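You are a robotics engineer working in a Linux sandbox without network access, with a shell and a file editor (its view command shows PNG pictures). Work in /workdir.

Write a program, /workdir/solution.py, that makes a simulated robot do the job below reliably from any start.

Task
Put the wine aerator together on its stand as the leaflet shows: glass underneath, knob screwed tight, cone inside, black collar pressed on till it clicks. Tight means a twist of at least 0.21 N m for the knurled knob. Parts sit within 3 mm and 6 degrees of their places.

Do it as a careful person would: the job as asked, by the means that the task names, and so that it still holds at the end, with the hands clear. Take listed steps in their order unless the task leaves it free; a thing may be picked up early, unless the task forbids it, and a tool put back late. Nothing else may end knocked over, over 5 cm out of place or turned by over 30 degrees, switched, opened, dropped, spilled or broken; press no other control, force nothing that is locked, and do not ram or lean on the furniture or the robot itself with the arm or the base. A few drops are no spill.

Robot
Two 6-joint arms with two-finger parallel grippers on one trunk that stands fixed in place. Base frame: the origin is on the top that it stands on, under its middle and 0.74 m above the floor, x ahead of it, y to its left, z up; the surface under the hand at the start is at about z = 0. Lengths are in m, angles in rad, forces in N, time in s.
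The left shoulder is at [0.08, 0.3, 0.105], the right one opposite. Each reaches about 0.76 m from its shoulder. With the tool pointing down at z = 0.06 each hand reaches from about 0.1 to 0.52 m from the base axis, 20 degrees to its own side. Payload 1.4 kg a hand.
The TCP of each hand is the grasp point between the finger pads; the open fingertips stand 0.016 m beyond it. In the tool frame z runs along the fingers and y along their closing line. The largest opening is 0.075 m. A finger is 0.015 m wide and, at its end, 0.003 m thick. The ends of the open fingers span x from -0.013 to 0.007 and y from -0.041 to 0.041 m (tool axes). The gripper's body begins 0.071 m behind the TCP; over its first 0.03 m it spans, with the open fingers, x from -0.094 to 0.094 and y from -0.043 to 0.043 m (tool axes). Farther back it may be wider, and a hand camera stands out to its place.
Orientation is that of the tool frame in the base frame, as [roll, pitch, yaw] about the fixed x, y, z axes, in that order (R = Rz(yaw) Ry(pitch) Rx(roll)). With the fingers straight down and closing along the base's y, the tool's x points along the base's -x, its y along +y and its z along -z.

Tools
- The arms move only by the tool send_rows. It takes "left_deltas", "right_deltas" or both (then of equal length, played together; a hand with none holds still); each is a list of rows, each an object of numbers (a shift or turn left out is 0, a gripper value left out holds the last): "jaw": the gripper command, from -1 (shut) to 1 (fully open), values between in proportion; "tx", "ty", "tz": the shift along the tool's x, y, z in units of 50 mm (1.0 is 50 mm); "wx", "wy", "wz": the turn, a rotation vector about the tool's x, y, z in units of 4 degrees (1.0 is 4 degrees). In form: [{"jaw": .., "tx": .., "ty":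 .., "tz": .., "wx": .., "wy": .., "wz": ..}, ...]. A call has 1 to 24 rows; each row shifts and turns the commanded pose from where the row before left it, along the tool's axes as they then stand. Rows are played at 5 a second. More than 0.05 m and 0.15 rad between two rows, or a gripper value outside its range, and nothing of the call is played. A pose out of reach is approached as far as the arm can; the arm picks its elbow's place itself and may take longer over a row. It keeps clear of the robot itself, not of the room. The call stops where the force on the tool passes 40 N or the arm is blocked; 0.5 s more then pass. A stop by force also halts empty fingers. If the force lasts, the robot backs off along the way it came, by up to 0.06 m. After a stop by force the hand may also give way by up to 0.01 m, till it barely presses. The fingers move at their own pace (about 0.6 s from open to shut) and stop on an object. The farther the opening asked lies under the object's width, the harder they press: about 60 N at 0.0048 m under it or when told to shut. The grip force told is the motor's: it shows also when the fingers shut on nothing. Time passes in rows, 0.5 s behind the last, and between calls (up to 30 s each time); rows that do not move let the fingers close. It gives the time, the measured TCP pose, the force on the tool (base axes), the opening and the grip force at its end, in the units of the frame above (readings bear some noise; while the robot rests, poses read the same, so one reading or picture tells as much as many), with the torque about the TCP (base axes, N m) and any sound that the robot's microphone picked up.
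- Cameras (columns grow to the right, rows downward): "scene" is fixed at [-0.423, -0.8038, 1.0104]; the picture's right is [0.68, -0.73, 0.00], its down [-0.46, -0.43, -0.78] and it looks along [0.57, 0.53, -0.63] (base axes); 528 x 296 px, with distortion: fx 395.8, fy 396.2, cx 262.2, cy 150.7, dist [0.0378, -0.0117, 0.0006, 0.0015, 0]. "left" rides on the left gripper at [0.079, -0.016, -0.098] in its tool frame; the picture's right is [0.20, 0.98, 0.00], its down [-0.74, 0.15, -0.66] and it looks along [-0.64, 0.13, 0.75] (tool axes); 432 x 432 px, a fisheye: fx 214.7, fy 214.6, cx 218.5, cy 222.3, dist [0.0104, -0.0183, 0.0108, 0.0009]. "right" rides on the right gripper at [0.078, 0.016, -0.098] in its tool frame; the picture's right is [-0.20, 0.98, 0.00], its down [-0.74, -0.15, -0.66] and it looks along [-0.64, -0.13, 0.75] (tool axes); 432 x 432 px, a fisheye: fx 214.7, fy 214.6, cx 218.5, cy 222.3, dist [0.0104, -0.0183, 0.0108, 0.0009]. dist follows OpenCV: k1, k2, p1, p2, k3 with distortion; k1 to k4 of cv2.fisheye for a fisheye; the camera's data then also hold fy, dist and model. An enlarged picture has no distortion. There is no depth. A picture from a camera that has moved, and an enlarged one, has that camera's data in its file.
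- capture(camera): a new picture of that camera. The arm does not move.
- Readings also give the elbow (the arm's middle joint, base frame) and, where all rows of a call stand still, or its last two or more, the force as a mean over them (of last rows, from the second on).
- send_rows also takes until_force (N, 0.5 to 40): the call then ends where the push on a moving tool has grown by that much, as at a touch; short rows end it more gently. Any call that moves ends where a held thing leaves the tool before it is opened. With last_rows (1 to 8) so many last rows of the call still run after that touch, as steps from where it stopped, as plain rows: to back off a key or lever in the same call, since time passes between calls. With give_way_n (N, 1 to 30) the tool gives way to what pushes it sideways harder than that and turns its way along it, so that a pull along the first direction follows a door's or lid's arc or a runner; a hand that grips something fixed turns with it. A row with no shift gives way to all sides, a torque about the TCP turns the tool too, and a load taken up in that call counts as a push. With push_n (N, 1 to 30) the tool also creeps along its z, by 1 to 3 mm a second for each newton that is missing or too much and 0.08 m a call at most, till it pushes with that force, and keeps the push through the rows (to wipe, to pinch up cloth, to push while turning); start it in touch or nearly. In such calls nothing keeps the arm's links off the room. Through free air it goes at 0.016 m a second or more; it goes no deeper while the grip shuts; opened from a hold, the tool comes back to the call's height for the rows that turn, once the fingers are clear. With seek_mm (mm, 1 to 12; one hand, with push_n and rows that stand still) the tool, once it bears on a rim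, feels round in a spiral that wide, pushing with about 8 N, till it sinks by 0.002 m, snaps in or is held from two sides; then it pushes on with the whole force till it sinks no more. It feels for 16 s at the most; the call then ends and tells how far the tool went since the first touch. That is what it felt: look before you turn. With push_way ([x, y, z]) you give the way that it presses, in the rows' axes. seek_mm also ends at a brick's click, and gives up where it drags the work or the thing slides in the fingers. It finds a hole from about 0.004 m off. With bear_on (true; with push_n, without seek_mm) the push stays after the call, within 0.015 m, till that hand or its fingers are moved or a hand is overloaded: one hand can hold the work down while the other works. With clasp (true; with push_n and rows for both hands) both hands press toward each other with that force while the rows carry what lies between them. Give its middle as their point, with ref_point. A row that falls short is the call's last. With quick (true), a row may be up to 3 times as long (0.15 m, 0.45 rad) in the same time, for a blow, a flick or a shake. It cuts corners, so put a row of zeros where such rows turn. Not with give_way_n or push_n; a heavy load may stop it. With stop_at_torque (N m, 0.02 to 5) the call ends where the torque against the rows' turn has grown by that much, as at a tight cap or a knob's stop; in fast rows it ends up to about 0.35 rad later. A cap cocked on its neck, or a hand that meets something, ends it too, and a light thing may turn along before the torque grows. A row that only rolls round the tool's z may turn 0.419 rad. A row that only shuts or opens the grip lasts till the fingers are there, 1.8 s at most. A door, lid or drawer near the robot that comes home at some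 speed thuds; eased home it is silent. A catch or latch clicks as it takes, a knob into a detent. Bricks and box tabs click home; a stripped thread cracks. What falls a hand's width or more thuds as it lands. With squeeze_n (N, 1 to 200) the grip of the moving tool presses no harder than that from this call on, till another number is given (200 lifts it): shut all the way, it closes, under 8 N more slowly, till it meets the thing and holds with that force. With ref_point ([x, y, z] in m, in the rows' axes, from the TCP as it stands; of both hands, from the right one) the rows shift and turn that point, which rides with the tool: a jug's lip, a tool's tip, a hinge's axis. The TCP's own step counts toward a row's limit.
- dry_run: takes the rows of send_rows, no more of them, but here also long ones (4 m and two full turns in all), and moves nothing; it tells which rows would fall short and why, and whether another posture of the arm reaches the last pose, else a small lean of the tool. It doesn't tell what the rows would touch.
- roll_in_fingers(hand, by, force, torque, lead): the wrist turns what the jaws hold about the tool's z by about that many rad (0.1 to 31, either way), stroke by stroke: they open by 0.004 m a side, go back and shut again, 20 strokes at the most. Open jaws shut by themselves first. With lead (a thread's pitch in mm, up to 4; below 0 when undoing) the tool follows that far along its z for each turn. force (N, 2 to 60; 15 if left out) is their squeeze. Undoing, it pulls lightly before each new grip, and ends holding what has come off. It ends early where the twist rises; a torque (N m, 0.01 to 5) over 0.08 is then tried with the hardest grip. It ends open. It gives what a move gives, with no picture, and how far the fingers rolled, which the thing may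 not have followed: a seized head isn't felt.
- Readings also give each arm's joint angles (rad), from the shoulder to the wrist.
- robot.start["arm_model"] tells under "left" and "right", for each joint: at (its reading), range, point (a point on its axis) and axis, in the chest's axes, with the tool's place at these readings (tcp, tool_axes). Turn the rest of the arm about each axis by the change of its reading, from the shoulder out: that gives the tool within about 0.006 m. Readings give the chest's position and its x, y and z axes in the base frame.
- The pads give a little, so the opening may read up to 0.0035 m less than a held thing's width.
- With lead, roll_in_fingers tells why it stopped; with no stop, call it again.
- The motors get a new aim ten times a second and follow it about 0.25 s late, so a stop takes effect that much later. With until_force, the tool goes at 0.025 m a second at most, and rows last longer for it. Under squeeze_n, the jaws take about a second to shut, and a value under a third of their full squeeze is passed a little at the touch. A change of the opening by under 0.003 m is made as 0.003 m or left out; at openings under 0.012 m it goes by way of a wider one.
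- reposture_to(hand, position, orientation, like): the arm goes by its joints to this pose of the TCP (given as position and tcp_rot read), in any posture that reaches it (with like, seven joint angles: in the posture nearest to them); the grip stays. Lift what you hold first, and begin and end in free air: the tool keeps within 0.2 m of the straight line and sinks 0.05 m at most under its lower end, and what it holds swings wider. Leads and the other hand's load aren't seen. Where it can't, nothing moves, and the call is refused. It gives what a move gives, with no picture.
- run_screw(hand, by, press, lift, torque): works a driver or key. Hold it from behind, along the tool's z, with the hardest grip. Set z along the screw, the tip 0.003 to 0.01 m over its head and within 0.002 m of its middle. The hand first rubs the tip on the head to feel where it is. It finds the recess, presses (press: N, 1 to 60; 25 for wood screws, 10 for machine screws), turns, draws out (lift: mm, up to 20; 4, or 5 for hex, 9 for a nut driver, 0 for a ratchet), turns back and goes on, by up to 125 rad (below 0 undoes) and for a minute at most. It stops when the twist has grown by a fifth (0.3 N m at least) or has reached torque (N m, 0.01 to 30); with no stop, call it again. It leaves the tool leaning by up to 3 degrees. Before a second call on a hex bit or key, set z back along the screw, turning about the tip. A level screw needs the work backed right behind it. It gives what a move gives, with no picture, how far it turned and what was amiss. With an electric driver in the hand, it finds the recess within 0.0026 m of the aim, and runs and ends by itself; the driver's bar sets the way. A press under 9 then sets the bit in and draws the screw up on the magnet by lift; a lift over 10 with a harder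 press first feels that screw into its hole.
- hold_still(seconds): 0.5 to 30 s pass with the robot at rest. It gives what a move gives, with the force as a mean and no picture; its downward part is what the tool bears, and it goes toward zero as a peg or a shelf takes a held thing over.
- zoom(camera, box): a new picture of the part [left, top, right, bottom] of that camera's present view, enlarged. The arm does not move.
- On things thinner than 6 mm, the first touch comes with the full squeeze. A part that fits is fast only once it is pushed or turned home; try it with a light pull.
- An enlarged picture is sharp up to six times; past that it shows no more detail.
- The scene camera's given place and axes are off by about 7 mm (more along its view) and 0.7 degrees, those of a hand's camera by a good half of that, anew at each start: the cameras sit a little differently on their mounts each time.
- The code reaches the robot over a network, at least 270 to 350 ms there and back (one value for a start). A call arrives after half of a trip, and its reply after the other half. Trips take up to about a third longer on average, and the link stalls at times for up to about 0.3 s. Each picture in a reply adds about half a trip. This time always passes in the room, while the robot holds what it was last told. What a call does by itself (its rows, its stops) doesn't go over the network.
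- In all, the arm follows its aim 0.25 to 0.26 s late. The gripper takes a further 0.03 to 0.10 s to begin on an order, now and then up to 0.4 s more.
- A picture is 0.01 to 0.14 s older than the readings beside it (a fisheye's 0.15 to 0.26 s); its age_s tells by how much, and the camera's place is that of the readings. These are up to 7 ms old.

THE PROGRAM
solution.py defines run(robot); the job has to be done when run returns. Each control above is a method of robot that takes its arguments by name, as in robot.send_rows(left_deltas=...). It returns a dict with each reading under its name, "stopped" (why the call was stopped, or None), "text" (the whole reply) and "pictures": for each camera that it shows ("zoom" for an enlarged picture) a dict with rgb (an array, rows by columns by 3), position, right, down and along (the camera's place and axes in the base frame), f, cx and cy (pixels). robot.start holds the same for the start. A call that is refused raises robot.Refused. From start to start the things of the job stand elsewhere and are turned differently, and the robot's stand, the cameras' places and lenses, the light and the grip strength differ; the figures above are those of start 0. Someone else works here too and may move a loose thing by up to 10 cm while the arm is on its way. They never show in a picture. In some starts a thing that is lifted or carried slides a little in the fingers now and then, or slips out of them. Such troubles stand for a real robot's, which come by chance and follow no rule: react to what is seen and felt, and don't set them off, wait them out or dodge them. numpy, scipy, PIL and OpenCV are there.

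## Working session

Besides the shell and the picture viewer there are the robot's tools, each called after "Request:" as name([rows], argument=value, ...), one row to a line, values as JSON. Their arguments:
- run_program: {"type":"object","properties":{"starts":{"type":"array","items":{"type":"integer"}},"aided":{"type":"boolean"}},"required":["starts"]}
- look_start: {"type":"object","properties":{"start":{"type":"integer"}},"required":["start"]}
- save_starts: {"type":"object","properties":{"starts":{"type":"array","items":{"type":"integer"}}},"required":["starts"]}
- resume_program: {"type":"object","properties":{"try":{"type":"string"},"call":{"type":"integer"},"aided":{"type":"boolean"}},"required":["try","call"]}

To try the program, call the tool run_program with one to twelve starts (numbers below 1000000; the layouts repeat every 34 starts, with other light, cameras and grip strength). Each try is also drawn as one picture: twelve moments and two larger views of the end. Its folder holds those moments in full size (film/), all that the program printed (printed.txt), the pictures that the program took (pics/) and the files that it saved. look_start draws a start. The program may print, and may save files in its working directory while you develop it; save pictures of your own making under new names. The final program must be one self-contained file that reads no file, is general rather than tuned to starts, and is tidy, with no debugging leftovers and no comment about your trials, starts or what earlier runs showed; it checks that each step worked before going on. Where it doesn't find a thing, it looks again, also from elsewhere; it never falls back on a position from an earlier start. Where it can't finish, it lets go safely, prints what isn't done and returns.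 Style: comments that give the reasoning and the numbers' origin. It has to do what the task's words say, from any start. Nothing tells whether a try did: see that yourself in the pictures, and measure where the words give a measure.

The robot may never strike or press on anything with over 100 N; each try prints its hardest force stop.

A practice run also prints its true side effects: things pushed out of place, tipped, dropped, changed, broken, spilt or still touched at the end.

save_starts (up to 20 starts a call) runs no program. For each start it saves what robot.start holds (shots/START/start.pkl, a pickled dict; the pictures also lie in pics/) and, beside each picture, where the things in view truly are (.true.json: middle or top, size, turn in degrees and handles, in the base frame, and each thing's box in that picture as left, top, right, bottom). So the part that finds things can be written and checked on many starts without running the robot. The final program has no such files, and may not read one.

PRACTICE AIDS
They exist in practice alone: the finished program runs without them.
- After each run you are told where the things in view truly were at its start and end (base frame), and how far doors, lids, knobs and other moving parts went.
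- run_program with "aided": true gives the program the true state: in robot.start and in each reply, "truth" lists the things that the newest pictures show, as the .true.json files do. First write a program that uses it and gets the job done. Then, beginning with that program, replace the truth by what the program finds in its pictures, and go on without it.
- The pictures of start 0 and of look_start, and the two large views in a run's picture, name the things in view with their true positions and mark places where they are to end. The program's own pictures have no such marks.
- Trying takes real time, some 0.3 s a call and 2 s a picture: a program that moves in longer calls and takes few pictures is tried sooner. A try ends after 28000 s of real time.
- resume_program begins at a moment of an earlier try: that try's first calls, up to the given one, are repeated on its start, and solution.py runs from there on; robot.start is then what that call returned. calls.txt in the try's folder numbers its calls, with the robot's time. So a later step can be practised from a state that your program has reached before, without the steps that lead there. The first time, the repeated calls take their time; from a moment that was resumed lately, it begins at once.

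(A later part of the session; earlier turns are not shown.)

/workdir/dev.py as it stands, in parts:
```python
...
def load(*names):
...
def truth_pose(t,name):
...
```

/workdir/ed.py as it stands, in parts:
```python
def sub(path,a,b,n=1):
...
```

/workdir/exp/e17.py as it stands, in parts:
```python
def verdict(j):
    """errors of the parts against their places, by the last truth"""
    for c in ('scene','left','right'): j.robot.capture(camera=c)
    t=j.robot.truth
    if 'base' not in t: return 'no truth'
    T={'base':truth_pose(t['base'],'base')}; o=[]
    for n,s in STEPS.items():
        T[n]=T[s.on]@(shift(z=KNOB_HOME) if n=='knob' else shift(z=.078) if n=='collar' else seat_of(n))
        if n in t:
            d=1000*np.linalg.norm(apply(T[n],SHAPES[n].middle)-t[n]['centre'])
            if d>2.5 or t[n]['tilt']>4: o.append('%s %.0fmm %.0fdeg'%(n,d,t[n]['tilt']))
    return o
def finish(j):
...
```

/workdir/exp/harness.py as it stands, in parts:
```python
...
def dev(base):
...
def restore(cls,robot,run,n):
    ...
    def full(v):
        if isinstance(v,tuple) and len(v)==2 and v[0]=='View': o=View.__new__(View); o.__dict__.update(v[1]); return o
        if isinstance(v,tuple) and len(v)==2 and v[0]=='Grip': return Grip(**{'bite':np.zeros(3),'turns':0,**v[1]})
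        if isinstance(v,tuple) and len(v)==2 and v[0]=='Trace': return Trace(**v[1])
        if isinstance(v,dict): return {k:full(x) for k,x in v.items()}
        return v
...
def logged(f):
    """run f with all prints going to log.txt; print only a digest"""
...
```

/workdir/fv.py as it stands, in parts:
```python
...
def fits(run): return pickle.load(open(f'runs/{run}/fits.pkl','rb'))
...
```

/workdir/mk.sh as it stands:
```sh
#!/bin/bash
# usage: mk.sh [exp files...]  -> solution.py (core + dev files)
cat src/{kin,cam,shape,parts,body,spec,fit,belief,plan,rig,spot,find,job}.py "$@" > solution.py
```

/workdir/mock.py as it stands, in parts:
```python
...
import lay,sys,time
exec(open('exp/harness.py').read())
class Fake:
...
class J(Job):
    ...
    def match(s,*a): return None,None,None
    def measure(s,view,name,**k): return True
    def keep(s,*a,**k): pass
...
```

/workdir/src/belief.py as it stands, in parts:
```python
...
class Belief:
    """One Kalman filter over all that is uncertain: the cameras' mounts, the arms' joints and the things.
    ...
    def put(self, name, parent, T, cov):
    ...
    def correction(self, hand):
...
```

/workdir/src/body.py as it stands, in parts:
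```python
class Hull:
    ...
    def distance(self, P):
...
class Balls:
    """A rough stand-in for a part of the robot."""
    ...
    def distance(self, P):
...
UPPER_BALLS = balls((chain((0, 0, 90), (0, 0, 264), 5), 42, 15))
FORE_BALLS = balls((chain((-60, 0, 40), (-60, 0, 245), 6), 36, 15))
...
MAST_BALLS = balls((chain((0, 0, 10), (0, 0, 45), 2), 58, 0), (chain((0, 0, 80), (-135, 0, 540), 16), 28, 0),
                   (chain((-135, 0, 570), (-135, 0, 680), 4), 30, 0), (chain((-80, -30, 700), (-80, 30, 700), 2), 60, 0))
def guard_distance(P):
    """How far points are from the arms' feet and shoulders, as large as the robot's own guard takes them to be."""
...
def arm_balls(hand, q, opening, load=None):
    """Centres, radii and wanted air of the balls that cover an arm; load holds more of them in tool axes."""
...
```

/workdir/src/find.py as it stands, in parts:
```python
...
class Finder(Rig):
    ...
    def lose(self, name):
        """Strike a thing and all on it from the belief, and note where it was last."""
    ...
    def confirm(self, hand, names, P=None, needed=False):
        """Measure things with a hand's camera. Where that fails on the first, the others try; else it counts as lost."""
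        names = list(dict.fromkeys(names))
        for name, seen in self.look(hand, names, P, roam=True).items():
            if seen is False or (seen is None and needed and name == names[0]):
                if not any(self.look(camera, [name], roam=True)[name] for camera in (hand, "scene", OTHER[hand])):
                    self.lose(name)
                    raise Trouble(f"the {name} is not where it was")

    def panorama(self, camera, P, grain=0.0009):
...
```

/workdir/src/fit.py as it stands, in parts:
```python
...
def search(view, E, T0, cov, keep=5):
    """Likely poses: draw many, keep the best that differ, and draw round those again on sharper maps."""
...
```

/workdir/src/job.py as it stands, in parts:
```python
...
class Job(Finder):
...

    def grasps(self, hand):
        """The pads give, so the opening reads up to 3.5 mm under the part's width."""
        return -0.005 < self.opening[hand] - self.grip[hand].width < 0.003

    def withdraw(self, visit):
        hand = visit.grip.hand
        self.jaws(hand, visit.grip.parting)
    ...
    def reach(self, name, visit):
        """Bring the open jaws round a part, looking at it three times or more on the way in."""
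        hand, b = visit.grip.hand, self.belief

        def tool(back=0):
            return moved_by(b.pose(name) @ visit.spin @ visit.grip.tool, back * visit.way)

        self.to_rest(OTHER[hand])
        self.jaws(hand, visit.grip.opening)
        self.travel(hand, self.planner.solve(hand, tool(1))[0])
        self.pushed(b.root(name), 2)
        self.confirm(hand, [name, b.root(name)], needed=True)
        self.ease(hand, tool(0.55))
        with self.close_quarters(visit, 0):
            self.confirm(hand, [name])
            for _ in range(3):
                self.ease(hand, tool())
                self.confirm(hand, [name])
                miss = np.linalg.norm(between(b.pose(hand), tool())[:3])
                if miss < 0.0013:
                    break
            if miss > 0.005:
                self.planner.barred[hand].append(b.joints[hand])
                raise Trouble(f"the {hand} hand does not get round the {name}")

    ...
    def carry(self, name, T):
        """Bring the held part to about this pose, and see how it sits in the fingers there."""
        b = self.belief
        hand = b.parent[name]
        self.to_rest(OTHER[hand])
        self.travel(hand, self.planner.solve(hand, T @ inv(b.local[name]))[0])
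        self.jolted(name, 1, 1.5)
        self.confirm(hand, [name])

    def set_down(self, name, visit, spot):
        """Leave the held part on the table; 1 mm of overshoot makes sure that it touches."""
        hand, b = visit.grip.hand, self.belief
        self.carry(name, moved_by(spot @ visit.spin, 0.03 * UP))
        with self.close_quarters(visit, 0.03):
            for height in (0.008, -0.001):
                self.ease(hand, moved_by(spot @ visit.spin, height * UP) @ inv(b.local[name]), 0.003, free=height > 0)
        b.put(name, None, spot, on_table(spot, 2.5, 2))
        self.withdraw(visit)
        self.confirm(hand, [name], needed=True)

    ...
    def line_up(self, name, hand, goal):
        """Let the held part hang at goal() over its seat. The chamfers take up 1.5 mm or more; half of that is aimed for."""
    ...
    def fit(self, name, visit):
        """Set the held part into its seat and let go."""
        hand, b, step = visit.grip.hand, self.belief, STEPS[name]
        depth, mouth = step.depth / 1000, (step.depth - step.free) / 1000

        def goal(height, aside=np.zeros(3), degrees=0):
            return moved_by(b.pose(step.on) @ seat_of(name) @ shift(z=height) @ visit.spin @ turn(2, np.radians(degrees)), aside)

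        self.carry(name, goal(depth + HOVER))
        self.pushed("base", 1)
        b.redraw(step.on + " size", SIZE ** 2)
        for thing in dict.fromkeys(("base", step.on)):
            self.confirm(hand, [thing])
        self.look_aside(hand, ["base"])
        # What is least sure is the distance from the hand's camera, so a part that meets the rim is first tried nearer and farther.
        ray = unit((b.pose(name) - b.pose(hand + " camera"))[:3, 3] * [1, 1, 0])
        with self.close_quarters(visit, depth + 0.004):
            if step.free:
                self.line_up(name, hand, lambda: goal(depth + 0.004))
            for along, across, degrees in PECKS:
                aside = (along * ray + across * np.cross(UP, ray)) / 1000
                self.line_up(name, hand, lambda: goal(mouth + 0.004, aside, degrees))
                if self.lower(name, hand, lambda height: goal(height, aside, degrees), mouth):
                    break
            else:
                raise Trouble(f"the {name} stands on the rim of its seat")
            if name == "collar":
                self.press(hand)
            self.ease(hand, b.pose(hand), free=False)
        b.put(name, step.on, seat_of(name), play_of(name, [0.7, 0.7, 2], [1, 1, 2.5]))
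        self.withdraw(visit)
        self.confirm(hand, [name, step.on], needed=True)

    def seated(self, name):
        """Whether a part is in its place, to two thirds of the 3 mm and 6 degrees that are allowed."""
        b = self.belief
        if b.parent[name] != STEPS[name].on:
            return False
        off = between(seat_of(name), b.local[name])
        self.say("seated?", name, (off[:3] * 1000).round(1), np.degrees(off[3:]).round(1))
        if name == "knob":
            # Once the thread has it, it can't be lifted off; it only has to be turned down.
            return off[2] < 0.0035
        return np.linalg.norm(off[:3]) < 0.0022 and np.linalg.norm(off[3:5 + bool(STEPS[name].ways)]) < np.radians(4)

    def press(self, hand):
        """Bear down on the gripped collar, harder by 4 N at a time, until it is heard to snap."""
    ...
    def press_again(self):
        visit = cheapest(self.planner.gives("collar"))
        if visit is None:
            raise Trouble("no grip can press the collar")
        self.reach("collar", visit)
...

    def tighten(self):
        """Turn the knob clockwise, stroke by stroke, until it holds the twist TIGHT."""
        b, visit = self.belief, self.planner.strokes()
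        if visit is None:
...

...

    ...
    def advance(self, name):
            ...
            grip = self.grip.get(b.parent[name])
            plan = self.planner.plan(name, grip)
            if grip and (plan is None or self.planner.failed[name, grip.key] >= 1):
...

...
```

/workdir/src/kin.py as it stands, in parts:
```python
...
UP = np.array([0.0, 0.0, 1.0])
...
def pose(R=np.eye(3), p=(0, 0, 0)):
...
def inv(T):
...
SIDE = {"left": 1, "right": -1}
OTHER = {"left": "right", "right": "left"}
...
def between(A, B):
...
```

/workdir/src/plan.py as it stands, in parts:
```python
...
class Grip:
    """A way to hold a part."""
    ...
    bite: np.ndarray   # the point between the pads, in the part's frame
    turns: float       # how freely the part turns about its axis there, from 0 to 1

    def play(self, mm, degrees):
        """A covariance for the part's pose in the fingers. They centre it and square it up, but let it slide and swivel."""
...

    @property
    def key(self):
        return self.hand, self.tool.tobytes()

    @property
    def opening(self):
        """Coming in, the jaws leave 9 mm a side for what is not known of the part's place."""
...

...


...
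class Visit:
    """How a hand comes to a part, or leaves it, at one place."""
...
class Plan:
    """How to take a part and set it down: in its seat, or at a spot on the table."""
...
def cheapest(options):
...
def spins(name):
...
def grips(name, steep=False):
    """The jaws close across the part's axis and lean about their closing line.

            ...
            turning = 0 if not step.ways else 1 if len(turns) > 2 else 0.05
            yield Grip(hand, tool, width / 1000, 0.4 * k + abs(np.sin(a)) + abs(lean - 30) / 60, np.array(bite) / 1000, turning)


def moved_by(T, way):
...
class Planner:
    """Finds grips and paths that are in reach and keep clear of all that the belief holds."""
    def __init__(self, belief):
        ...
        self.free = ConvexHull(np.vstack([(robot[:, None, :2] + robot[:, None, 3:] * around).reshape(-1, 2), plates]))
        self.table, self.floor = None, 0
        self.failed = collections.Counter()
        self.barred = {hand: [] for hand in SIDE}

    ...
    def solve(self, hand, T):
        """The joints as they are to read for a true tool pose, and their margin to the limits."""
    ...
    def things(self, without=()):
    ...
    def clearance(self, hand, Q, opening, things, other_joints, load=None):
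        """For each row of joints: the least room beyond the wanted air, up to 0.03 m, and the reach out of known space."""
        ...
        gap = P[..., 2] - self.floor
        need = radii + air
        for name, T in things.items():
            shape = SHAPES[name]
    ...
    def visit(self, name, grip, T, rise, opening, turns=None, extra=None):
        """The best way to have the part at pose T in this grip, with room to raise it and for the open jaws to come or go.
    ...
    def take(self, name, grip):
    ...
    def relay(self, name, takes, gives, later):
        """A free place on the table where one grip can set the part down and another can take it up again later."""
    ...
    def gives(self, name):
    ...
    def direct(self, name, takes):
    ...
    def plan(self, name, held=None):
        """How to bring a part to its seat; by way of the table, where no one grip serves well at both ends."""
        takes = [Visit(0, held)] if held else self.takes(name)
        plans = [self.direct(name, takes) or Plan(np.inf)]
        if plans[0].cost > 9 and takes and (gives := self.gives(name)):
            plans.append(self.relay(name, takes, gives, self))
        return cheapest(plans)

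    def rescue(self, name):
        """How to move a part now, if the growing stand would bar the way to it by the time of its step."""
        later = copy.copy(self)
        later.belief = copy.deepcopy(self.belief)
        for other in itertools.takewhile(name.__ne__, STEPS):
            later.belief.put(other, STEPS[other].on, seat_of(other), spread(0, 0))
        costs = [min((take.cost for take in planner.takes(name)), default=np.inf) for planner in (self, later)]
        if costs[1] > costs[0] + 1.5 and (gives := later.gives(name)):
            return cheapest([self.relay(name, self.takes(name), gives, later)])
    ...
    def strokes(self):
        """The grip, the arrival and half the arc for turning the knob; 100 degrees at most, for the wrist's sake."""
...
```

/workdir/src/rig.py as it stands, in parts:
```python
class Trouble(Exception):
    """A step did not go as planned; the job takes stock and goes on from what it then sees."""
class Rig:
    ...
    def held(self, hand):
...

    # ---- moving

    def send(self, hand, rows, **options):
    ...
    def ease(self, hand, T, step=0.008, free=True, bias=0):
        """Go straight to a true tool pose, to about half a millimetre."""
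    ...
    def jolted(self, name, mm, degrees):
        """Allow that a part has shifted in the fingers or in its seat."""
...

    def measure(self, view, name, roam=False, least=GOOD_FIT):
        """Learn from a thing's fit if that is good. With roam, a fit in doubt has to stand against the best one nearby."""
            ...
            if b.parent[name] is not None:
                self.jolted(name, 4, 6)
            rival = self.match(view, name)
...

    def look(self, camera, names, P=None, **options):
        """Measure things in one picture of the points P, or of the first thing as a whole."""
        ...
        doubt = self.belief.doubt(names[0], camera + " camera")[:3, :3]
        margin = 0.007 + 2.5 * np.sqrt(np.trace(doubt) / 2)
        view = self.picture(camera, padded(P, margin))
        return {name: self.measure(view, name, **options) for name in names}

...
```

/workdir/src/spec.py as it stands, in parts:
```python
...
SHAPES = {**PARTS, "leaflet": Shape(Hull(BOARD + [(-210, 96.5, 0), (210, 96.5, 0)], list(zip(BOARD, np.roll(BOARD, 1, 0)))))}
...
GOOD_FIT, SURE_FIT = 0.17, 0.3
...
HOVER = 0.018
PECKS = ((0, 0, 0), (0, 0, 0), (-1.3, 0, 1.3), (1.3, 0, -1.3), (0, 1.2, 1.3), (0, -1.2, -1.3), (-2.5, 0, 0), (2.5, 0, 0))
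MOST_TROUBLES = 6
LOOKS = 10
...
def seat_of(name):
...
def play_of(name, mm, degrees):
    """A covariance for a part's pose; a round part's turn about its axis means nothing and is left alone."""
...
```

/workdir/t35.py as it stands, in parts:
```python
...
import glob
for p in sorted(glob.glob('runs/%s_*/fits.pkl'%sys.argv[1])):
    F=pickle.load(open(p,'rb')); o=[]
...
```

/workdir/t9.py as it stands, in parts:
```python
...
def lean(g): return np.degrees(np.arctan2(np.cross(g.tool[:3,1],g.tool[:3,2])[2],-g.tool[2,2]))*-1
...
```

```bash
cd /workdir && export OMP_NUM_THREADS=1; cat > t36.py <<'E'
from dev import *
import glob
for p in sorted(glob.glob('runs/%s_*/fits.pkl'%sys.argv[1])):
    F=pickle.load(open(p,'rb')); o=[]; last=None
    for i,f in enumerate(F):
        t=f['truth']
        if 'glass' in t and 'dish' in t:
            d=(1000*np.subtract(t['glass']['centre'],t['dish']['centre'])).round(0)
            if np.hypot(*d[:2])<8 and (last is None or abs(d-last).max()>.5): o.append('%d:%s%s'%(f['call'],'H'*(f['parent'].get('glass') in SIDE),d.astype(int))); last=d
    print(p[5:-9],*o[-9:])
t=F[-1]['truth']; print(t['knob'])
F=pickle.load(open('runs/040_start12/fits.pkl','rb')); t=F[-1]['truth']; print(t['knob'],t['column'],t['base'],sep='\n')
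E
python t36.py 040; grep "glass" runs/040_start{12,21}/log.txt | grep -v "sighted\|scan\|FOUND" | cut -c15-170 | tail -64
```

```text
040_start12 131:H[-1 -3 64] 137:H[-1  0 48] 141:H[ 0  0 47] 145:H[ 0 -1 48] 147:H[ 2 -1 39] 149:H[ 2 -1 32] 153:[ 2 -2 32]
040_start13
040_start14 164:H[-3  1 61] 166:H[-2  1 61] 170:H[ 0  3 49] 172:H[ 0  1 48] 174:H[ 0  1 47] 176:H[ 0  2 37] 178:H[ 1  0 33] 182:[ 0 -1 32]
040_start15 157:H[ 0  1 64] 159:H[-1  1 64] 163:H[-2 -1 47] 167:H[ 0  2 48] 171:H[ 1 -1 48] 173:H[ 0 -1 37] 175:H[ 1 -3 32] 179:[ 0 -1 32]
040_start16 155:H[ 0 -4 58] 161:H[ 0 -1 49] 165:H[ 0  0 39] 167:H[ 0  0 33] 171:[ 0  0 32]
040_start17 117:[ 0 -3 32] 131:H[-2  0 60] 133:H[-1  1 61] 138:H[ 0  2 49] 139:H[ 1  2 49] 141:H[-1  0 46] 143:H[ 1  0 38] 145:H[ 1  0 32] 149:[ 2 -1 32]
040_start18 96:H[ 2  6 59] 102:H[-1  3 48] 106:H[-1  1 48] 110:H[ 0  0 48] 112:H[ 0  0 38] 114:H[ 0  0 33] 118:[-1  0 32]
040_start19 156:H[ 0  0 47] 159:H[ 0  0 38] 161:H[ 1  0 32] 165:[ 2  0 32] 371:[ 1  0 32] 441:[ 2  0 32] 467:[ 2  1 32] 492:[ 3  1 32] 501:[ 2  0 32]
040_start20 134:H[-1 -1 62] 140:H[ 1  1 47] 144:H[ 2  0 47] 148:H[ 0  0 47] 150:H[ 0 -1 47] 152:H[ 0 -1 39] 154:H[ 0 -1 32] 158:[-1 -1 32] 198:[-1  0 32]
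040_start21 146:H[-2 -4 60] 152:H[ 0 -1 49] 156:H[ 0  0 39] 158:H[ 1  1 32] 162:[ 2  2 32]
040_start22 174:H[ 0  0 38] 176:H[ 1 -2 32] 180:[ 2 -1 32] 193:H[ 2 -5 60] 195:H[ 0  0 62] 201:H[ 1 -1 48] 204:H[ 0  0 39] 206:H[ 0  1 32] 210:[ 0  0 32]
040_start23 122:H[-3 -4 60] 128:H[-1 -1 48] 131:H[-1  0 47] 134:H[-1  1 38] 136:H[ 0  1 32]
{'name': 'knurled knob', 'centre': [0.131, -0.025, 0.011], 'size': [0.032, 0.032, 0.022], 'yaw': 108.0, 'tilt': 0, 'foot_top_z': [0.0, 0.022]}
{'name': 'knurled knob', 'centre': [0.278, 0.167, 0.178], 'size': [0.032, 0.032, 0.022], 'yaw': -9.0, 'tilt': 1, 'foot_top_z': [0.166, 0.189]}
{'name': 'square column', 'centre': [0.278, 0.167, 0.1], 'size': [0.02, 0.02, 0.159], 'yaw': -90.0, 'tilt': 1, 'foot_top_z': [0.02, 0.179]}
{'name': 'slate base', 'centre': [0.327, 0.166, 0.03], 'size': [0.18, 0.11, 0.06], 'yaw': 0.0, 'tilt': 0, 'foot_top_z': [0.0, 0.06]}
12/log.txt:      fit24@33 scene glass q=0.39 m=0.6 n=216 move [-0.7 -0.8 -4.3 -0.1 -0.5 -0. ] vs truth [ 5.  0. -4.]
12/log.txt:117  177s cpu  31 plan glass 0.7 left False
12/log.txt:      fit63@121 left glass q=0.32 m=2.4 n=374 move [ 1.3 -3.7  3.5 -1.1  0.1 -0. ] vs truth [ 5. -4.  3.]
12/log.txt:      fit64@123 left glass q=0.32 m=0.5 n=432 move [ 0.2 -0.2 -0.2 -0.4  0.1  0. ] vs truth [ 4. -0. -0.]
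12/log.txt:      fit65@125 left glass q=0.31 m=2.7 n=453 move [-0.4  0.1  0.4 -0.6  0.7  0. ] vs truth [4. 0. 0.]
12/log.txt:      fit66@128 left glass q=0.30 m=2.2 n=385 move [-0.1 -0.9  0.7 -1.   0.8  0. ] vs truth [ 4.  0. -0.]
12/log.txt:      fit67@131 left glass q=0.31 m=0.0 n=400 move [-0.   0.   0.   0.2  0.2 -0. ] vs truth [ 4.  2. -3.]
12/log.txt:      fit73@137 left glass q=0.30 m=0.2 n=273 move [-0.2  0.   0.2 -0.2  0.2  0. ] vs truth [4. 1. 1.]
12/log.txt:      fit74@137 left glass q=0.39 m=0.2 n=273 move [-0.1  0.   0.7 -0.6 -1.4  0. ] vs truth [3. 1. 1.]
12/log.txt:      fit77@139 right glass q=0.31 m=0.8 n=106 move [-0.7  0.7  0.1  0.1  0.8  0. ] vs truth [3. 2. 1.]
12/log.txt:139  224s cpu  34 line up glass [ 1.1 -0.5 -0.7] [0.5 0.9 0. ]
12/log.txt:      fit79@141 left glass q=0.37 m=0.1 n=273 move [ 0.3 -0.1 -0.2  0.  -0.2  0. ] vs truth [3. 1. 1.]
12/log.txt:      fit82@143 right glass q=0.34 m=1.1 n=104 move [-0.3  0.8 -0.5  0.3  1.   0. ] vs truth [ 3.  3. -1.]
12/log.txt:143  230s cpu  35 line up glass [ 1.2 -0.8  1. ] [-0.1 -0.4 -0.1]
12/log.txt:      fit84@145 left glass q=0.36 m=0.1 n=273 move [ 0.2 -0.1 -0.1 -0.  -0.3  0. ] vs truth [4. 1. 1.]
12/log.txt:145  235s cpu  35 line up glass [ 0.2  0.4 -0.2] [0.1 0.  0. ]
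12/log.txt:      fit86@147 left glass q=0.38 m=0.0 n=234 move [ 0.1 -0.  -0.  -0.1 -0.2 -0. ] vs truth [3. 1. 1.]
12/log.txt:147  240s cpu  36 down glass 7.0 0 [ 1.5 -1.   8.8] [-0.2 -0.5  0.1]
12/log.txt:      fit88@149 left glass q=0.27 m=0.4 n=196 move [ 0.2 -0.2 -0.6 -0.1 -0.1 -0. ] vs truth [3. 2. 1.]
12/log.txt:      fit89@149 left glass q=0.25 m=3.3 n=196 move [ 5.5 -0.8  4.1 -1.1 -6.4  0.1] vs truth [5. 2. 5.]
12/log.txt:149  245s cpu  36 down glass -0.5 0 [ 1.8 -1.1  1.3] [-0.3 -0.5  0.1]
12/log.txt:      fit90@153 left glass q=0.25 m=2.3 n=382 move [ 2.4 -2.1 -0.1 -0.1 -0.5 -0.1] vs truth [ 4.  2. -1.]
12/log.txt:      fit91@153 left glass q=0.22 m=3.6 n=382 move [ 8.1 -6.   0.1 -3.3 -5.4 -1.5] vs truth [ 7. -0. -1.]
12/log.txt:153  256s cpu  37 seated? glass [ 0.5 -1.   1.4] [ 0.2 -0.2  0. ]
12/log.txt:709 1679s cpu 111 DONE 9 ['glass 4mm 0deg', 'knob 3mm 1deg']
21/log.txt:      fit26@34 scene glass q=0.49 m=1.0 n=216 move [ 4.4 -4.8 -4.3 -0.2 -0.5 -0. ] vs truth [-1. -4. -4.]
21/log.txt:      fit27@35 scene glass q=0.08 m=1.8 n=220 move [-5.  -7.1  0.6  0.   0.6 -0. ] vs truth [-314. -149.    1.]
21/log.txt:      fit28@36 scene glass q=0.09 m=0.5 n=227 move [-4.5  3.2  0.7  0.1 -0.   0. ] vs truth [-61. 186.   1.]
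21/log.txt:129  184s cpu  41 plan glass 0.7 right False
21/log.txt:      fit76@132 right glass q=0.30 m=1.3 n=380 move [ 2.1 -1.3 -1.8 -0.4  0.  -0.1] vs truth [ 2. -2. -2.]
21/log.txt:      fit77@134 right glass q=0.28 m=1.7 n=430 move [ 0.   0.8 -1.   0.4  0.5 -0. ] vs truth [ 2. -1. -1.]
21/log.txt:      fit78@134 right glass q=0.30 m=0.6 n=430 move [ 0.1  0.7 -0.9 -0.3  0.   0. ] vs truth [ 2. -0. -1.]
21/log.txt:      fit79@136 right glass q=0.27 m=0.3 n=449 move [-0.1  0.3  0.1  0.2  0.2 -0. ] vs truth [ 2. -1. -0.]
21/log.txt:      fit80@136 right glass q=0.31 m=0.8 n=449 move [-0.   0.3  0.2 -0.4 -0.2  0. ] vs truth [ 2. -1. -0.]
21/log.txt:      fit81@138 right glass q=0.29 m=0.7 n=466 move [-0.4  0.1 -0.4  0.1  0.2  0. ] vs truth [ 2. -1. -1.]
21/log.txt:      fit82@138 right glass q=0.30 m=0.9 n=466 move [-0.8 -0.   0.3  0.1 -0.5  0. ] vs truth [ 1. -1.  0.]
21/log.txt:      fit83@140 right glass q=0.31 m=1.4 n=468 move [-0.   0.   0.1 -0.5 -0.3  0. ] vs truth [ 2. -1. -0.]
21/log.txt:      fit84@143 right glass q=0.31 m=1.5 n=378 move [ 0.9  0.2  1.7  0.5 -0.3 -0. ] vs truth [ 2. -2. -1.]
21/log.txt:      fit85@146 right glass q=0.28 m=0.1 n=401 move [ 0.1 -0.2  0.2 -0.2 -0.1  0. ] vs truth [ 2. -1.  1.]
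21/log.txt:      fit86@146 right glass q=0.28 m=0.0 n=401 move [ 0.1 -0.2  0.2 -0.2 -0.1  0. ] vs truth [ 2. -1.  1.]
21/log.txt:      fit92@152 right glass q=0.36 m=0.1 n=306 move [-0.1 -0.1  0.3  0.1  0.1 -0. ] vs truth [ 1. -1.  1.]
21/log.txt:      fit95@154 left glass q=0.35 m=0.6 n=128 move [-0.3 -1.7 -0.6  0.1 -0.   0. ] vs truth [ 0. -5. -1.]
21/log.txt:154  236s cpu  46 line up glass [-0.6  0.1 -1. ] [-0.   0.   0.1]
21/log.txt:      fit97@156 right glass q=0.37 m=0.4 n=265 move [-0.2 -0.1  0.4  0.2 -0.3  0. ] vs truth [ 1. -2.  1.]
21/log.txt:156  243s cpu  46 down glass 7.0 0 [1.2 0.8 7.8] [ 0.2 -0.3 -0.1]
21/log.txt:      fit99@158 right glass q=0.29 m=0.7 n=229 move [-0.2 -0.2 -0.3  0.1 -0.3  0. ] vs truth [ 0. -2.  1.]
21/log.txt:      fit100@158 right glass q=0.41 m=0.6 n=229 move [ 0.4  0.3 -2.7  0.7 -1.1 -0. ] vs truth [ 0. -2. -1.]
21/log.txt:158  248s cpu  47 down glass -0.5 0 [ 2.   2.5 -1.1] [ 1.  -1.5  0.1]
21/log.txt:      fit101@162 right glass q=0.27 m=2.7 n=396 move [ 2.5  2.4  0.8  0.7 -0.6 -0.1] vs truth [ 0. -2.  0.]
21/log.txt:      fit102@162 right glass q=0.30 m=0.4 n=396 move [ 2.7  2.5  0.8  0.8 -0.8 -0.6] vs truth [ 0. -2.  0.]
21/log.txt:162  259s cpu  48 seated? glass [ 0.7 -0.4  1.8] [-0.3 -0.4  0. ]
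21/log.txt:704 1645s cpu 122 DONE 9 ['glass 4mm 0deg', 'knob 3mm 1deg']
```

```bash
cd /workdir && export OMP_NUM_THREADS=1 OPENBLAS_NUM_THREADS=1; cat t9.py | head -40; cat dev.py | head -30; timeout 100 python mock.py 13 -v | head -5; grep FOUND runs/040_start13/log.txt; ls runs/040_start13/*.pkl
```

```text
from dev import *
import lay,time,sys
def world(s,jiggle=None):
    T=lay.truth(s)
    for k in (s+34,s-34):
        if 0<=k<40: T={**lay.truth(k),**T}
    r=pickle.load(open(f'shots/{s}/start.pkl','rb'))
    b=Belief()
    for h in SIDE: b.joints[h]=read_joints(r,h)
    for n,t in T.items(): b.put(n,None,truth_pose(t,n),spread(0,0))
    if s==13: b.put('sieve',None,shift(.40,-.35),spread(0,0))
    if s==25: b.put('body',None,shift(.35,-.32),spread(0,0))
    return b
def lean(g): return np.degrees(np.arctan2(np.cross(g.tool[:3,1],g.tool[:3,2])[2],-g.tool[2,2]))*-1
def simulate(s,verbose=False):
    b=world(s); op={'left':.075,'right':.075}; p=Planner(b); o=[]; t0=time.time(); p.map_room()
    def go(h,q,name=None,tag=''):
        load=None if name is None else balls((apply(b.local[name],SHAPES[name].skin),3,4))
        if p.path(h,b.joints[h],q,op[h],load) is None: o.append('NOPATH'+tag)
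        b.joints[h]=q
    for h in SIDE: p.choose_rest(h)
    o.append('rest '+' '.join('%d(%d)'%(np.degrees(p.rest[h][0]).round(),np.degrees(np.arccos(unit(apply(inv(fk(h,p.rest[h])@MOUNT[h]),b.pose('base')[:3,3]+.15*UP))[2]))) for h in SIDE))
    def room(h):
        if abs(b.joints[OTHER[h]]-p.rest[OTHER[h]]).max()>.1: go(OTHER[h],p.rest[OTHER[h]],tag='rest')
    def do(name,plan):
            st=STEPS[name]
            take,spot,give=plan.take,plan.spot,plan.give; g=take.grip; h=g.hand; room(h); op[h]=g.opening
            T=b.pose(name)@take.spin@g.tool; go(h,p.solve(h,moved_by(T,take.way))[0],tag='take')
            b.joints[h]=p.solve(h,moved_by(T,.03*UP))[0]; op[h]=g.width; b.put(name,h,inv(g.tool),spread(0,0))
            G=(b.pose(st.on)@seat_of(name) if spot is None else spot); T=G@give.spin@g.tool
            go(h,p.solve(h,moved_by(T,UP*(st.depth/1000+HOVER if spot is None else .03)))[0],name,'give')
            b.put(name,None,G,spread(0,0)); b.joints[h]=p.solve(h,moved_by(T,give.way))[0]; op[h]=g.parting
            o.append('%s%s%+d%s %.1f'%('' if spot is None else '^' if name=='column' and G[2,2]>.5 else '~',h[0],round(lean(g)),'' if name!='arm' else 'bmr'[int(round(g.width*1000))!=34 and 1+(g.width>.04)],plan.cost))
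    for name in list(STEPS)[3:]:
        plan=p.rescue(name)
        if plan: o.append('RESCUE '+name); do(name,plan)
    for name,st in STEPS.items():
        for k in range(3):
            plan=p.plan(name)
            if plan is None: o.append('FAIL '+name); break
import sys,pickle,os
from sheet import sheet
def load(*names):
    for n in names: exec(compile(open(f'/workdir/{n}.py').read(),f'/workdir/{n}.py','exec'),globals())
load('src/kin','src/cam','exp/util')
def rect(v,T,xr,yr,ppm=5,grid=10,gamma=0.7):
    """picture of the plane z=0 of frame T, x right, y up, in mm"""
    xs=np.arange(xr[0],xr[1],1/ppm); ys=np.arange(yr[1],yr[0],-1/ppm)
    X,Y=np.meshgrid(xs,ys); u=v.project(apply(T,np.stack([X,Y,0*X],-1).reshape(-1,3)/1000)).reshape(X.shape+(2,)).astype(np.float32)
    im=cv2.remap(v.rgb,u[...,0],u[...,1],cv2.INTER_CUBIC); im=(255*(im/255)**gamma).astype(np.uint8); o=im.copy()
    for x in range(int(np.ceil(xr[0]/grid))*grid,int(xr[1]),grid):
        c=int(round((x-xr[0])*ppm)); o[:,c]=(0,255,255); cv2.putText(im,str(x),(c+2,12),0,0.4,(0,0,255),1); cv2.putText(o,str(x),(c+2,12),0,0.4,(0,0,255),1)
    for y in range(int(np.ceil(yr[0]/grid+1e-6))*grid,int(yr[1]),grid):
        c=int(round((yr[1]-y)*ppm)); o[c]=(0,255,255); cv2.putText(im,str(y),(0,c-2),0,0.4,(0,0,255),1); cv2.putText(o,str(y),(0,c-2),0,0.4,(0,0,255),1)
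    return cv2.addWeighted(im,0.7,o,0.3,0)
load('src/shape','src/parts','src/body','src/spec','src/fit','src/belief','src/plan','src/rig','src/spot','src/find','src/job')
def truth_pose(t,name):
    s=SHAPES[name]; R=turn(2,np.radians(t['yaw']))
    if name=='column' and t['tilt']>45: R=R@turn(1,-np.pi/2)
    return pose(p=t['centre'])@R@pose(p=-s.middle)
def overlay(v,items,k=2,gamma=0.7,others=()):
    im=cv2.resize((255*(v.rgb/255)**gamma).astype(np.uint8),None,fx=k,fy=k,interpolation=cv2.INTER_CUBIC)
    for i,(s,T) in enumerate(items):
        E=outline(v,s,T,others,3.0); u=(v.project(apply(T,E[:,:3]))+0.5)*k-0.5
        for p in u: cv2.circle(im,(int(p[0]*16),int(p[1]*16)),12,[(0,255,0),(255,0,255),(0,255,255),(255,128,0)][i%4],-1,cv2.LINE_AA,4)
    return im
def cam_cov(v,T,pos=0.004,ang=0.05):
    # uncertainty of a thing's pose that follows from the camera's
    d=T[:3,3]-v.T[:3,3]; A=np.eye(6); A[:3,3:]=-np.cross(np.eye(3),d)
    return A@np.diag([pos**2]*3+[ang**2]*3)@A.T
2 plan dish 2.4 left False
25 line up dish [-0.  0. -0.] [0. 0. 0.]
27 down dish 0.0 0 [ 0. -0.  0.] [ 0.  0. -0.]
31 seated? dish [0. 0. 0.] [0. 0. 0.]
31 plan glass 0.7 right False
 98   60s cpu  25 FOUND base None [-3.  2.  1.] tilt 0/0
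 98   60s cpu  25 FOUND dish None [-3.  5. -0.] tilt 0/0
 98   60s cpu  25 FOUND glass None [-2.  3. -0.] tilt 0/0
 98   60s cpu  25 FOUND column None [-1.  1.  0.] tilt 90/90
 98   60s cpu  25 FOUND arm None [-2.  2.  0.] tilt 0/0
 98   60s cpu  25 FOUND knob None [-2.  3.  0.] tilt 0/0
 98   60s cpu  25 FOUND body None [-3.  3. -0.] tilt 0/0
 98   60s cpu  25 FOUND cone None [-3.  3. -1.] tilt 0/0
 98   60s cpu  25 FOUND collar None [-5.  3. -0.] tilt 0/0
 98   60s cpu  25 FOUND sieve None [-2.  4. -0.] tilt 0/0
 98   60s cpu  25 FOUND leaflet None [ 3. -0. -0.] tilt 0/0
runs/040_start13/ck_98.pkl
runs/040_start13/fits.pkl
runs/040_start13/pano_19_scene.pkl
runs/040_start13/pano_42_left.pkl
runs/040_start13/pano_54_right.pkl
runs/040_start13/pano_79_scene.pkl
runs/040_start13/pano_96_right.pkl
```

View /workdir/runs/040_start13/pics/000_scene.png

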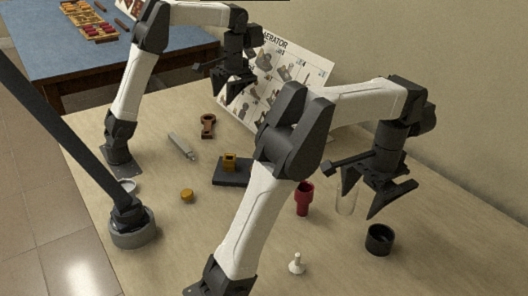

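```bash
cd /workdir && export OMP_NUM_THREADS=1 OPENBLAS_NUM_THREADS=1; cat > t37.py <<'E'
from t9 import *
def from_ck(path):
    d=pickle.load(open(path,'rb')); b=Belief(); b.__dict__.update(d['belief']); p=Planner(b); p.rest=d['planner']['rest']; p.free=ConvexHull(d['planner']['free']); p.table=ConvexHull(d['planner']['table']); return b,p
if __name__=='__main__':
  b,p=from_ck('runs/040_start13/ck_98.pkl'); name='dish'; T=b.pose(name); print(T[:3,3],{h:np.degrees(b.correction(h)).round(1) for h in SIDE})
  for g in grips(name):
    tool=T@spins(name)@g.tool; Q,m=p.solve(g.hand,tool)
    ok=m>.0
    if not ok.any(): continue
    r,o=p.clearance(g.hand,Q,g.opening,p.things(),p.rest[OTHER[g.hand]]); r[~ok]=-1; i=r.argmax()
    P,radii,air=arm_balls(g.hand,Q[i]+b.correction(g.hand),g.opening); own=len(UPPER_BALLS)+len(FORE_BALLS)
    gd=(guard_distance(P)-radii-air)[own:]; md=(Balls(MAST_BALLS[:12,:3],MAST_BALLS[:12,3]+.004).distance(P)-radii-air)
    print(g.hand,round(lean(g)),'n',ok.sum(),'room %.1f margin %.2f over %.2f'%(1000*r[i],m[i],o[i]),'guard %.1f (%d) mast %.1f (%d)'%(1000*gd.min(),gd.argmin(),1000*md.min(),md.argmin()-own),'take',p.take(name,g).cost)
E
tail -5 t9.py; timeout 100 python t37.py; ls exp
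```

```text
                go(h,p.solve(h,moved_by(b.pose(name)@v.spin@v.grip.tool,v.way))[0],tag='knob')
    for h in SIDE: room(h)
    print('%2d'%s,' | '.join(o),'%.0fs'%(time.time()-t0),flush=True)
if __name__=='__main__':
  for s in [int(a) for a in sys.argv[1:]] or range(34): simulate(s)
[0.0264 0.1625 0.    ] {'left': array([ 0.1, -0.4,  0.5,  1.1, -0.7,  1. ]), 'right': array([ 0. ,  0.2,  0.5,  0.5, -0.9,  3. ])}
left -55 n 29 room -27.3 margin 0.09 over 0.14 guard -13.0 (35) mast 62.5 (2) take inf
right -55 n 6 room -27.9 margin 0.33 over 0.00 guard -15.0 (20) mast 51.6 (32) take inf
left -42 n 31 room -3.9 margin 0.27 over 0.02 guard -3.3 (22) mast -3.4 (19) take inf
right -42 n 8 room -12.0 margin 0.24 over 0.00 guard -12.0 (12) mast 33.0 (40) take inf
left -30 n 34 room -3.3 margin 0.38 over 0.00 guard -3.3 (22) mast -2.1 (19) take inf
right -30 n 8 room -12.0 margin 0.21 over 0.00 guard -12.0 (12) mast 32.7 (40) take inf
left -18 n 31 room -2.9 margin 0.48 over 0.00 guard -2.9 (22) mast -2.3 (19) take inf
right -18 n 10 room -12.0 margin 0.16 over 0.00 guard -12.0 (12) mast 33.8 (40) take inf
left -5 n 28 room -4.0 margin 0.57 over 0.00 guard 7.4 (12) mast -4.0 (39) take inf
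right -5 n 14 room -12.0 margin 0.10 over 0.00 guard -12.0 (12) mast 35.8 (41) take inf
left 10 n 24 room -3.3 margin 0.49 over 0.03 guard -3.3 (13) mast 21.8 (39) take inf
right 10 n 24 room -12.0 margin 0.26 over 0.00 guard -12.0 (32) mast 13.1 (-5) take inf
left 20 n 22 room -11.6 margin 0.40 over 0.07 guard -11.6 (13) mast 40.1 (39) take inf
right 20 n 23 room -0.3 margin 0.72 over 0.00 guard -0.3 (15) mast 4.6 (61) take inf
left 28 n 20 room -12.0 margin 0.35 over 0.07 guard -12.0 (12) mast 49.4 (39) take inf
right 28 n 21 room -3.1 margin 0.85 over 0.00 guard -3.1 (15) mast -0.2 (-3) take inf
left 36 n 18 room -12.0 margin 0.30 over 0.06 guard -12.0 (12) mast 61.9 (38) take inf
right 36 n 19 room -10.6 margin 0.92 over 0.00 guard -10.6 (35) mast 32.8 (14) take inf
left 43 n 16 room -12.0 margin 0.27 over 0.04 guard -12.0 (12) mast 71.1 (37) take inf
right 43 n 19 room -7.8 margin 1.14 over 0.00 guard -7.8 (35) mast 3.9 (61) take inf
left 48 n 14 room -12.0 margin 0.25 over 0.04 guard -12.0 (12) mast 76.5 (36) take inf
right 48 n 19 room -4.4 margin 1.07 over 0.00 guard -4.4 (35) mast 5.2 (61) take inf
left 53 n 10 room -12.0 margin 0.03 over 0.07 guard -12.0 (12) mast 66.5 (23) take inf
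right 53 n 17 room -8.7 margin 0.98 over 0.00 guard -1.7 (23) mast 5.0 (61) take inf
left 60 n 6 room -25.4 margin 0.09 over 0.07 guard -21.3 (50) mast 76.9 (23) take inf
right 60 n 17 room -26.2 margin 0.24 over 0.00 guard -14.8 (40) mast 48.9 (20) take inf
aided_old.py
common.py
e1.py
e10.py
e11.py
e12.py
e13.py
e14.py
e15.py
e16.py
e17.py
e2.py
e3.py
e4.py
e5.py
e6.py
e7.py
e8.py
e9.py
harness.py
util.py
```

```bash
cd /workdir && export OMP_NUM_THREADS=1 OPENBLAS_NUM_THREADS=1; python - <<'E'
from ed import sub
# planner: less air as a last resort; stable grip keys
sub('src/plan.py','''        self.table, self.floor = None, 0
''','''        self.table, self.floor, self.caution = None, 0, 1
''')
sub('src/plan.py','need = radii + air\n','need = radii + self.caution * air\n')
sub('src/plan.py','''        """How to bring a part to its seat; by way of the table, where no one grip serves well at both ends."""
        takes = [Visit(0, held)] if held else self.takes(name)
        plans = [self.direct(name, takes) or Plan(np.inf)]
        if plans[0].cost > 9 and takes and (gives := self.gives(name)):
            plans.append(self.relay(name, takes, gives, self))
        return cheapest(plans)
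''','''        """How to bring a part to its seat; by way of the table, where no one grip serves well at both ends."""
        takes = [Visit(0, held)] if held else self.takes(name)
        plans = [self.direct(name, takes) or Plan(np.inf)]
        if plans[0].cost > 9 and takes and (gives := self.gives(name)):
            plans.append(self.relay(name, takes, gives, self))
        return cheapest(plans)

    def somehow(self, planning, *arguments):
        """Plan with all the air that is wanted round the arm; in a tight spot, with less."""
        for self.caution in (1, 0.6, 0.25):
            if found := planning(*arguments):
                break
        self.caution = 1
        return found
''')
sub('src/plan.py','''    turns: float       # how freely the part turns about its axis there, from 0 to 1
''','''    turns: float       # how freely the part turns about its axis there, from 0 to 1
    key: tuple         # what tells it from the part's other grips
''')
sub('src/plan.py','''    @property
    def key(self):
        return self.hand, self.tool.tobytes()

''','')
sub('src/plan.py','''            yield Grip(hand, tool, width / 1000, 0.4 * k + abs(np.sin(a)) + abs(lean - 30) / 60, np.array(bite) / 1000, turning)''',
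'''            cost = 0.4 * k + abs(np.sin(a)) + abs(lean - 30) / 60
            yield Grip(hand, tool, width / 1000, cost, np.array(bite) / 1000, turning, (hand, k, a, lean))''')
sub('src/job.py','plan = self.planner.plan(name, grip)','plan = self.planner.somehow(self.planner.plan, name, grip)')
sub('src/job.py','b, visit = self.belief, self.planner.strokes()','b, visit = self.belief, self.planner.somehow(self.planner.strokes)')
sub('src/job.py','visit = cheapest(self.planner.gives("collar"))','visit = cheapest(self.planner.somehow(self.planner.gives, "collar"))')
# held parts: wider search, never lost while felt
sub('src/rig.py','def measure(self, view, name, roam=False, least=GOOD_FIT):','def measure(self, view, name, roam=0, least=GOOD_FIT):')
sub('src/rig.py','''self.jolted(name, 4, 6)''','''self.jolted(name, 4 * roam, 6 * roam)''')
sub('src/rig.py','''    def look(self, camera, names, P=None, **options):''','''    def look(self, camera, names, P=None, roam=0, least=GOOD_FIT):''')
sub('src/rig.py','''margin = 0.007 + 2.5 * np.sqrt(np.trace(doubt) / 2)''','''margin = 0.007 * max(roam, 1) + 2.5 * np.sqrt(np.trace(doubt) / 2)''')
sub('src/rig.py','''self.measure(view, name, **options) for''','''self.measure(view, name, roam, least) for''')
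sub('src/rig.py','''    # ---- moving
''','''    def grasps(self, hand):
        """The pads give, so the opening reads up to 3.5 mm under the part's width."""
        return -0.005 < self.opening[hand] - self.grip[hand].width < 0.003

    # ---- moving
''')
sub('src/job.py','''    def grasps(self, hand):
        """The pads give, so the opening reads up to 3.5 mm under the part's width."""
        return -0.005 < self.opening[hand] - self.grip[hand].width < 0.003

''','')
sub('src/find.py','''        """Measure things with a hand's camera. Where that fails on the first, the others try; else it counts as lost."""
        names = list(dict.fromkeys(names))
        for name, seen in self.look(hand, names, P, roam=True).items():
            if seen is False or (seen is None and needed and name == names[0]):
                if not any(self.look(camera, [name], roam=True)[name] for camera in (hand, "scene", OTHER[hand])):
                    self.lose(name)
                    raise Trouble(f"the {name} is not where it was")
''','''        """Measure things with a hand's camera. Where that fails, all cameras try again, and only then is a thing lost.

        A part that the fingers still feel is never lost: it has slid or swivelled in them, and is searched for more widely."""
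        names = list(dict.fromkeys(names))
        for name, seen in self.look(hand, names, P, 1).items():
            if seen is False or (seen is None and needed and name == names[0]):
                felt = name == self.held(hand) and self.grasps(hand)
                if not any(self.look(camera, [name], roam=3 if felt else 1)[name] for camera in (hand, "scene", OTHER[hand])):
                    if not felt:
                        self.lose(name)
                    raise Trouble(f"the {name} is not where it was")
''')
sub('src/job.py','''        self.confirm(hand, [name])

    def carry(self, name, T):
        """Bring the held part to about this pose, and see how it sits in the fingers there."""
''','''        self.check_grip(name)

    def check_grip(self, name):
        """See how a part sits in the fingers. A shift that uses up the air round them calls for a new plan."""
        hand = self.belief.parent[name]
        self.confirm(hand, [name])
        tool = inv(self.belief.local[name])
        off = between(self.grip[hand].tool, tool)
        if np.linalg.norm(off[:3]) > 0.005 or np.linalg.norm(off[3:]) > np.radians(7):
            self.grip[hand] = dataclasses.replace(self.grip[hand], tool=tool)
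            raise Trouble(f"the {name} has shifted in the fingers")

    def carry(self, name, T):
        """Bring the held part to about this pose."""
''')
sub('src/job.py','''        self.jolted(name, 1, 1.5)
        self.confirm(hand, [name])
''','''        self.jolted(name, 1, 1.5)
''')
sub('src/job.py','''        self.carry(name, moved_by(spot @ visit.spin, 0.03 * UP))
''','''        self.carry(name, moved_by(spot @ visit.spin, 0.03 * UP))
        self.look(hand, [name], roam=2)
''')
sub('src/job.py','''        self.carry(name, goal(depth + HOVER))
''','''        self.carry(name, goal(depth + HOVER))
        self.check_grip(name)
''')
# glass: centre it in the dish
sub('src/job.py','''            if name == "collar":
                self.press(hand)
            self.ease(hand, b.pose(hand), free=False)
        b.put(name, step.on, seat_of(name), play_of(name, [0.7, 0.7, 2], [1, 1, 2.5]))
        self.withdraw(visit)
        self.confirm(hand, [name, step.on], needed=True)
''','''            if name == "collar":
                self.press(hand)
            if name == "glass":
                # The dish leaves it 2.8 mm of play a side, so it has to be centred just over the dish's floor.
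                self.line_up(name, hand, lambda: goal(0.003))
                self.ease(hand, goal(0) @ inv(b.local[name]), 0.002, False)
            else:
                self.ease(hand, b.pose(hand), free=False)
        b.put(name, step.on, seat_of(name), play_of(name, [2, 2, 0.5] if name == "glass" else [0.7, 0.7, 2], [1, 1, 2.5]))
        self.withdraw(visit)
        self.confirm(hand, [name, step.on], needed=True)
''')
sub('src/job.py','''        return np.linalg.norm(off[:3]) < 0.0022 and''','''        return max(np.linalg.norm(off[:2]), abs(off[2])) < 0.002 and''')
sub('exp/e17.py',"T={'base':truth_pose(t['base'],'base')}; o=[]","T={'base':truth_pose(t['base'],'base')}; o=[]; T['base'][2,3]=0")
sub('exp/e17.py',"if d>2.5 or t[n]['tilt']>4: o.append('%s %.0fmm %.0fdeg'%(n,d,t[n]['tilt']))","if d>2.1 or t[n]['tilt']>3: o.append('%s %.1fmm %.0fdeg'%(n,d,t[n]['tilt']))\n            if n in ('dish','body','collar'): T[n][:3,3]=t[n]['centre']-SHAPES[n].middle")
sub('src/spec.py','MOST_TROUBLES = 6','MOST_TROUBLES = 10')
sub('mock.py','def measure(s,view,name,**k)','def measure(s,view,name,*a)')
sub('exp/harness.py',"Grip(**{'bite':np.zeros(3),'turns':0,**v[1]})","Grip(**{'key':0,**v[1]})")
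E
grep -h "seated?" runs/040_*/log.txt | awk '{$1=$2=$3=$4="";print}' | sed 's/ cpu//' | sort | awk '{print}' | cut -c1-70 | python -c "
import sys,re,collections,numpy as np
D=collections.defaultdict(list)
for l in sys.stdin:
    m=re.search(r'(dish|glass|column|arm|knob|body|cone|collar|sieve) \[(.*?)\] \[(.*?)\]',l)
    if m: D[m[1]].append([float(x) for x in (m[2]+' '+m[3]).split()])
for k,v in D.items(): v=np.array(v); print(k,len(v),'lat max %.1f z %.1f..%.1f tilt max %.1f'%(np.hypot(v[:,0],v[:,1]).max(),v[:,2].min(),v[:,2].max(),np.hypot(v[:,3],v[:,4]).max()))
"; timeout 200 python mock.py 13 2; grep -n "glass" runs/040_start17/log.txt | grep "seated\|down\|plan"; grep -n "knob" runs/040_start17/log.txt | grep "line up\|down\|plan"
```

```text
arm 10 lat max 0.6 z -0.7..1.0 tilt max 2.4
body 10 lat max 0.8 z -0.2..0.2 tilt max 0.6
collar 10 lat max 0.5 z -0.7..0.4 tilt max 0.6
column 10 lat max 0.3 z -0.6..0.2 tilt max 0.5
cone 10 lat max 0.7 z -0.1..0.7 tilt max 0.4
dish 11 lat max 0.6 z -0.6..0.3 tilt max 0.4
glass 14 lat max 3.2 z -0.6..1.8 tilt max 2.3
knob 10 lat max 0.4 z -0.4..1.2 tilt max 1.5
sieve 10 lat max 0.6 z -0.1..1.5 tilt max 0.3
The aerator is put together.
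13 9 calls 505 pics 192 clock 1212 cpu 13
The aerator is put together.
2 9 calls 553 pics 208 clock 1351 cpu 18
90: 81  113s cpu  26 plan glass 0.7 left False
116:111  189s cpu  31 down glass 7.0 0 [ 0.6 -1.1  6.5] [-0.  -0.2  0. ]
120:113  194s cpu  32 down glass -0.5 0 [ 0.  -1.9  1.4] [-0.3 -0.1 -0.2]
124:117  205s cpu  32 seated? glass [ 0.8 -3.1  1.2] [-1.6 -1.2 -0. ]
125:117  205s cpu  33 plan glass 0.7 left False
154:143  261s cpu  39 down glass 7.0 0 [ 1.5 -0.1  7.3] [-0.2 -0.2  0.2]
158:145  266s cpu  40 down glass -0.5 0 [ 1.3 -0.9  1.2] [-0.5 -0.2  0.1]
162:149  277s cpu  40 seated? glass [ 0.7 -0.2  1.6] [-0.4 -0.1 -0. ]
243:226  462s cpu  54 plan knob 0.6 left False
256:245  506s cpu  58 line up knob [ 1.  -2.6  0.5] [0.  1.6 0.4]
259:247  511s cpu  58 line up knob [ 0.2 -1.5  0.2] [-0.1  0.2  0.4]
263:249  515s cpu  58 line up knob [-0.1  0.3 -0.1] [0.2 0.2 0.1]
266:251  520s cpu  59 down knob 0.0 0 [ 1.7 -2.   5.3] [-1.1  0.2  0.5]
270:253  525s cpu  59 down knob 5.3 1.5 [ 1.5 -1.4  6. ] [-0.6  0.8  0.6]
273:255  530s cpu  60 down knob 6.0 3 [ 1.5 -1.5  8. ] [-0.1 -0.1  0.2]
277:257  534s cpu  60 line up knob [0.8 0.1 1.2] [-0.6  0.1 -0. ]
280:259  540s cpu  61 down knob 0.0 0 [-0.8 -3.6  7.3] [-1.2 -0.3 -0. ]
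284:261  544s cpu  61 line up knob [-1.  -1.3 -0.1] [-0.1  0.1 -0.1]
288:263  549s cpu  62 line up knob [-0.8  0.8  0.6] [-0.1  0.1 -0.1]
292:265  553s cpu  62 line up knob [ 0.3 -0.5  0.6] [-0.2 -0.2 -0. ]
295:267  558s cpu  63 down knob 0.0 0 [-0.1  0.2  2.2] [-0.4 -0.3 -0.1]
298:269  563s cpu  63 down knob -0.5 0 [-0.1  0.   2.1] [-0.2 -0.2  0.1]
```

```bash
cd /workdir && cat > rs.sh <<'E'
#!/bin/bash
# usage: rs.sh RUN CALL NSTEPS  -> solution.py that goes on from a checkpoint until NSTEPS steps are done
cat > exp/resume.py <<F
class Enough(BaseException): pass
def run(robot):
    class K(J):
        def advance(j,name):
            if len(j.done)>=$3: raise Enough
            super().advance(name)
        def find_fingers(j,h): pass
    def f():
        j=restore(dev(K),robot,'$1',$2); j.planner.caution=1
        try: finish(j)
        except Enough: pass
    logged(f)
F
./mk.sh exp/util.py exp/harness.py exp/e17.py exp/resume.py
E
chmod +x rs.sh; ls runs/040_start23/ck_*; ./rs.sh 040_start23 244 3
```

```text
runs/040_start23/ck_1029.pkl
runs/040_start23/ck_103.pkl
runs/040_start23/ck_140.pkl
runs/040_start23/ck_1419.pkl
runs/040_start23/ck_152.pkl
runs/040_start23/ck_1559.pkl
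runs/040_start23/ck_244.pkl
runs/040_start23/ck_258.pkl
runs/040_start23/ck_56.pkl
runs/040_start23/ck_646.pkl
```

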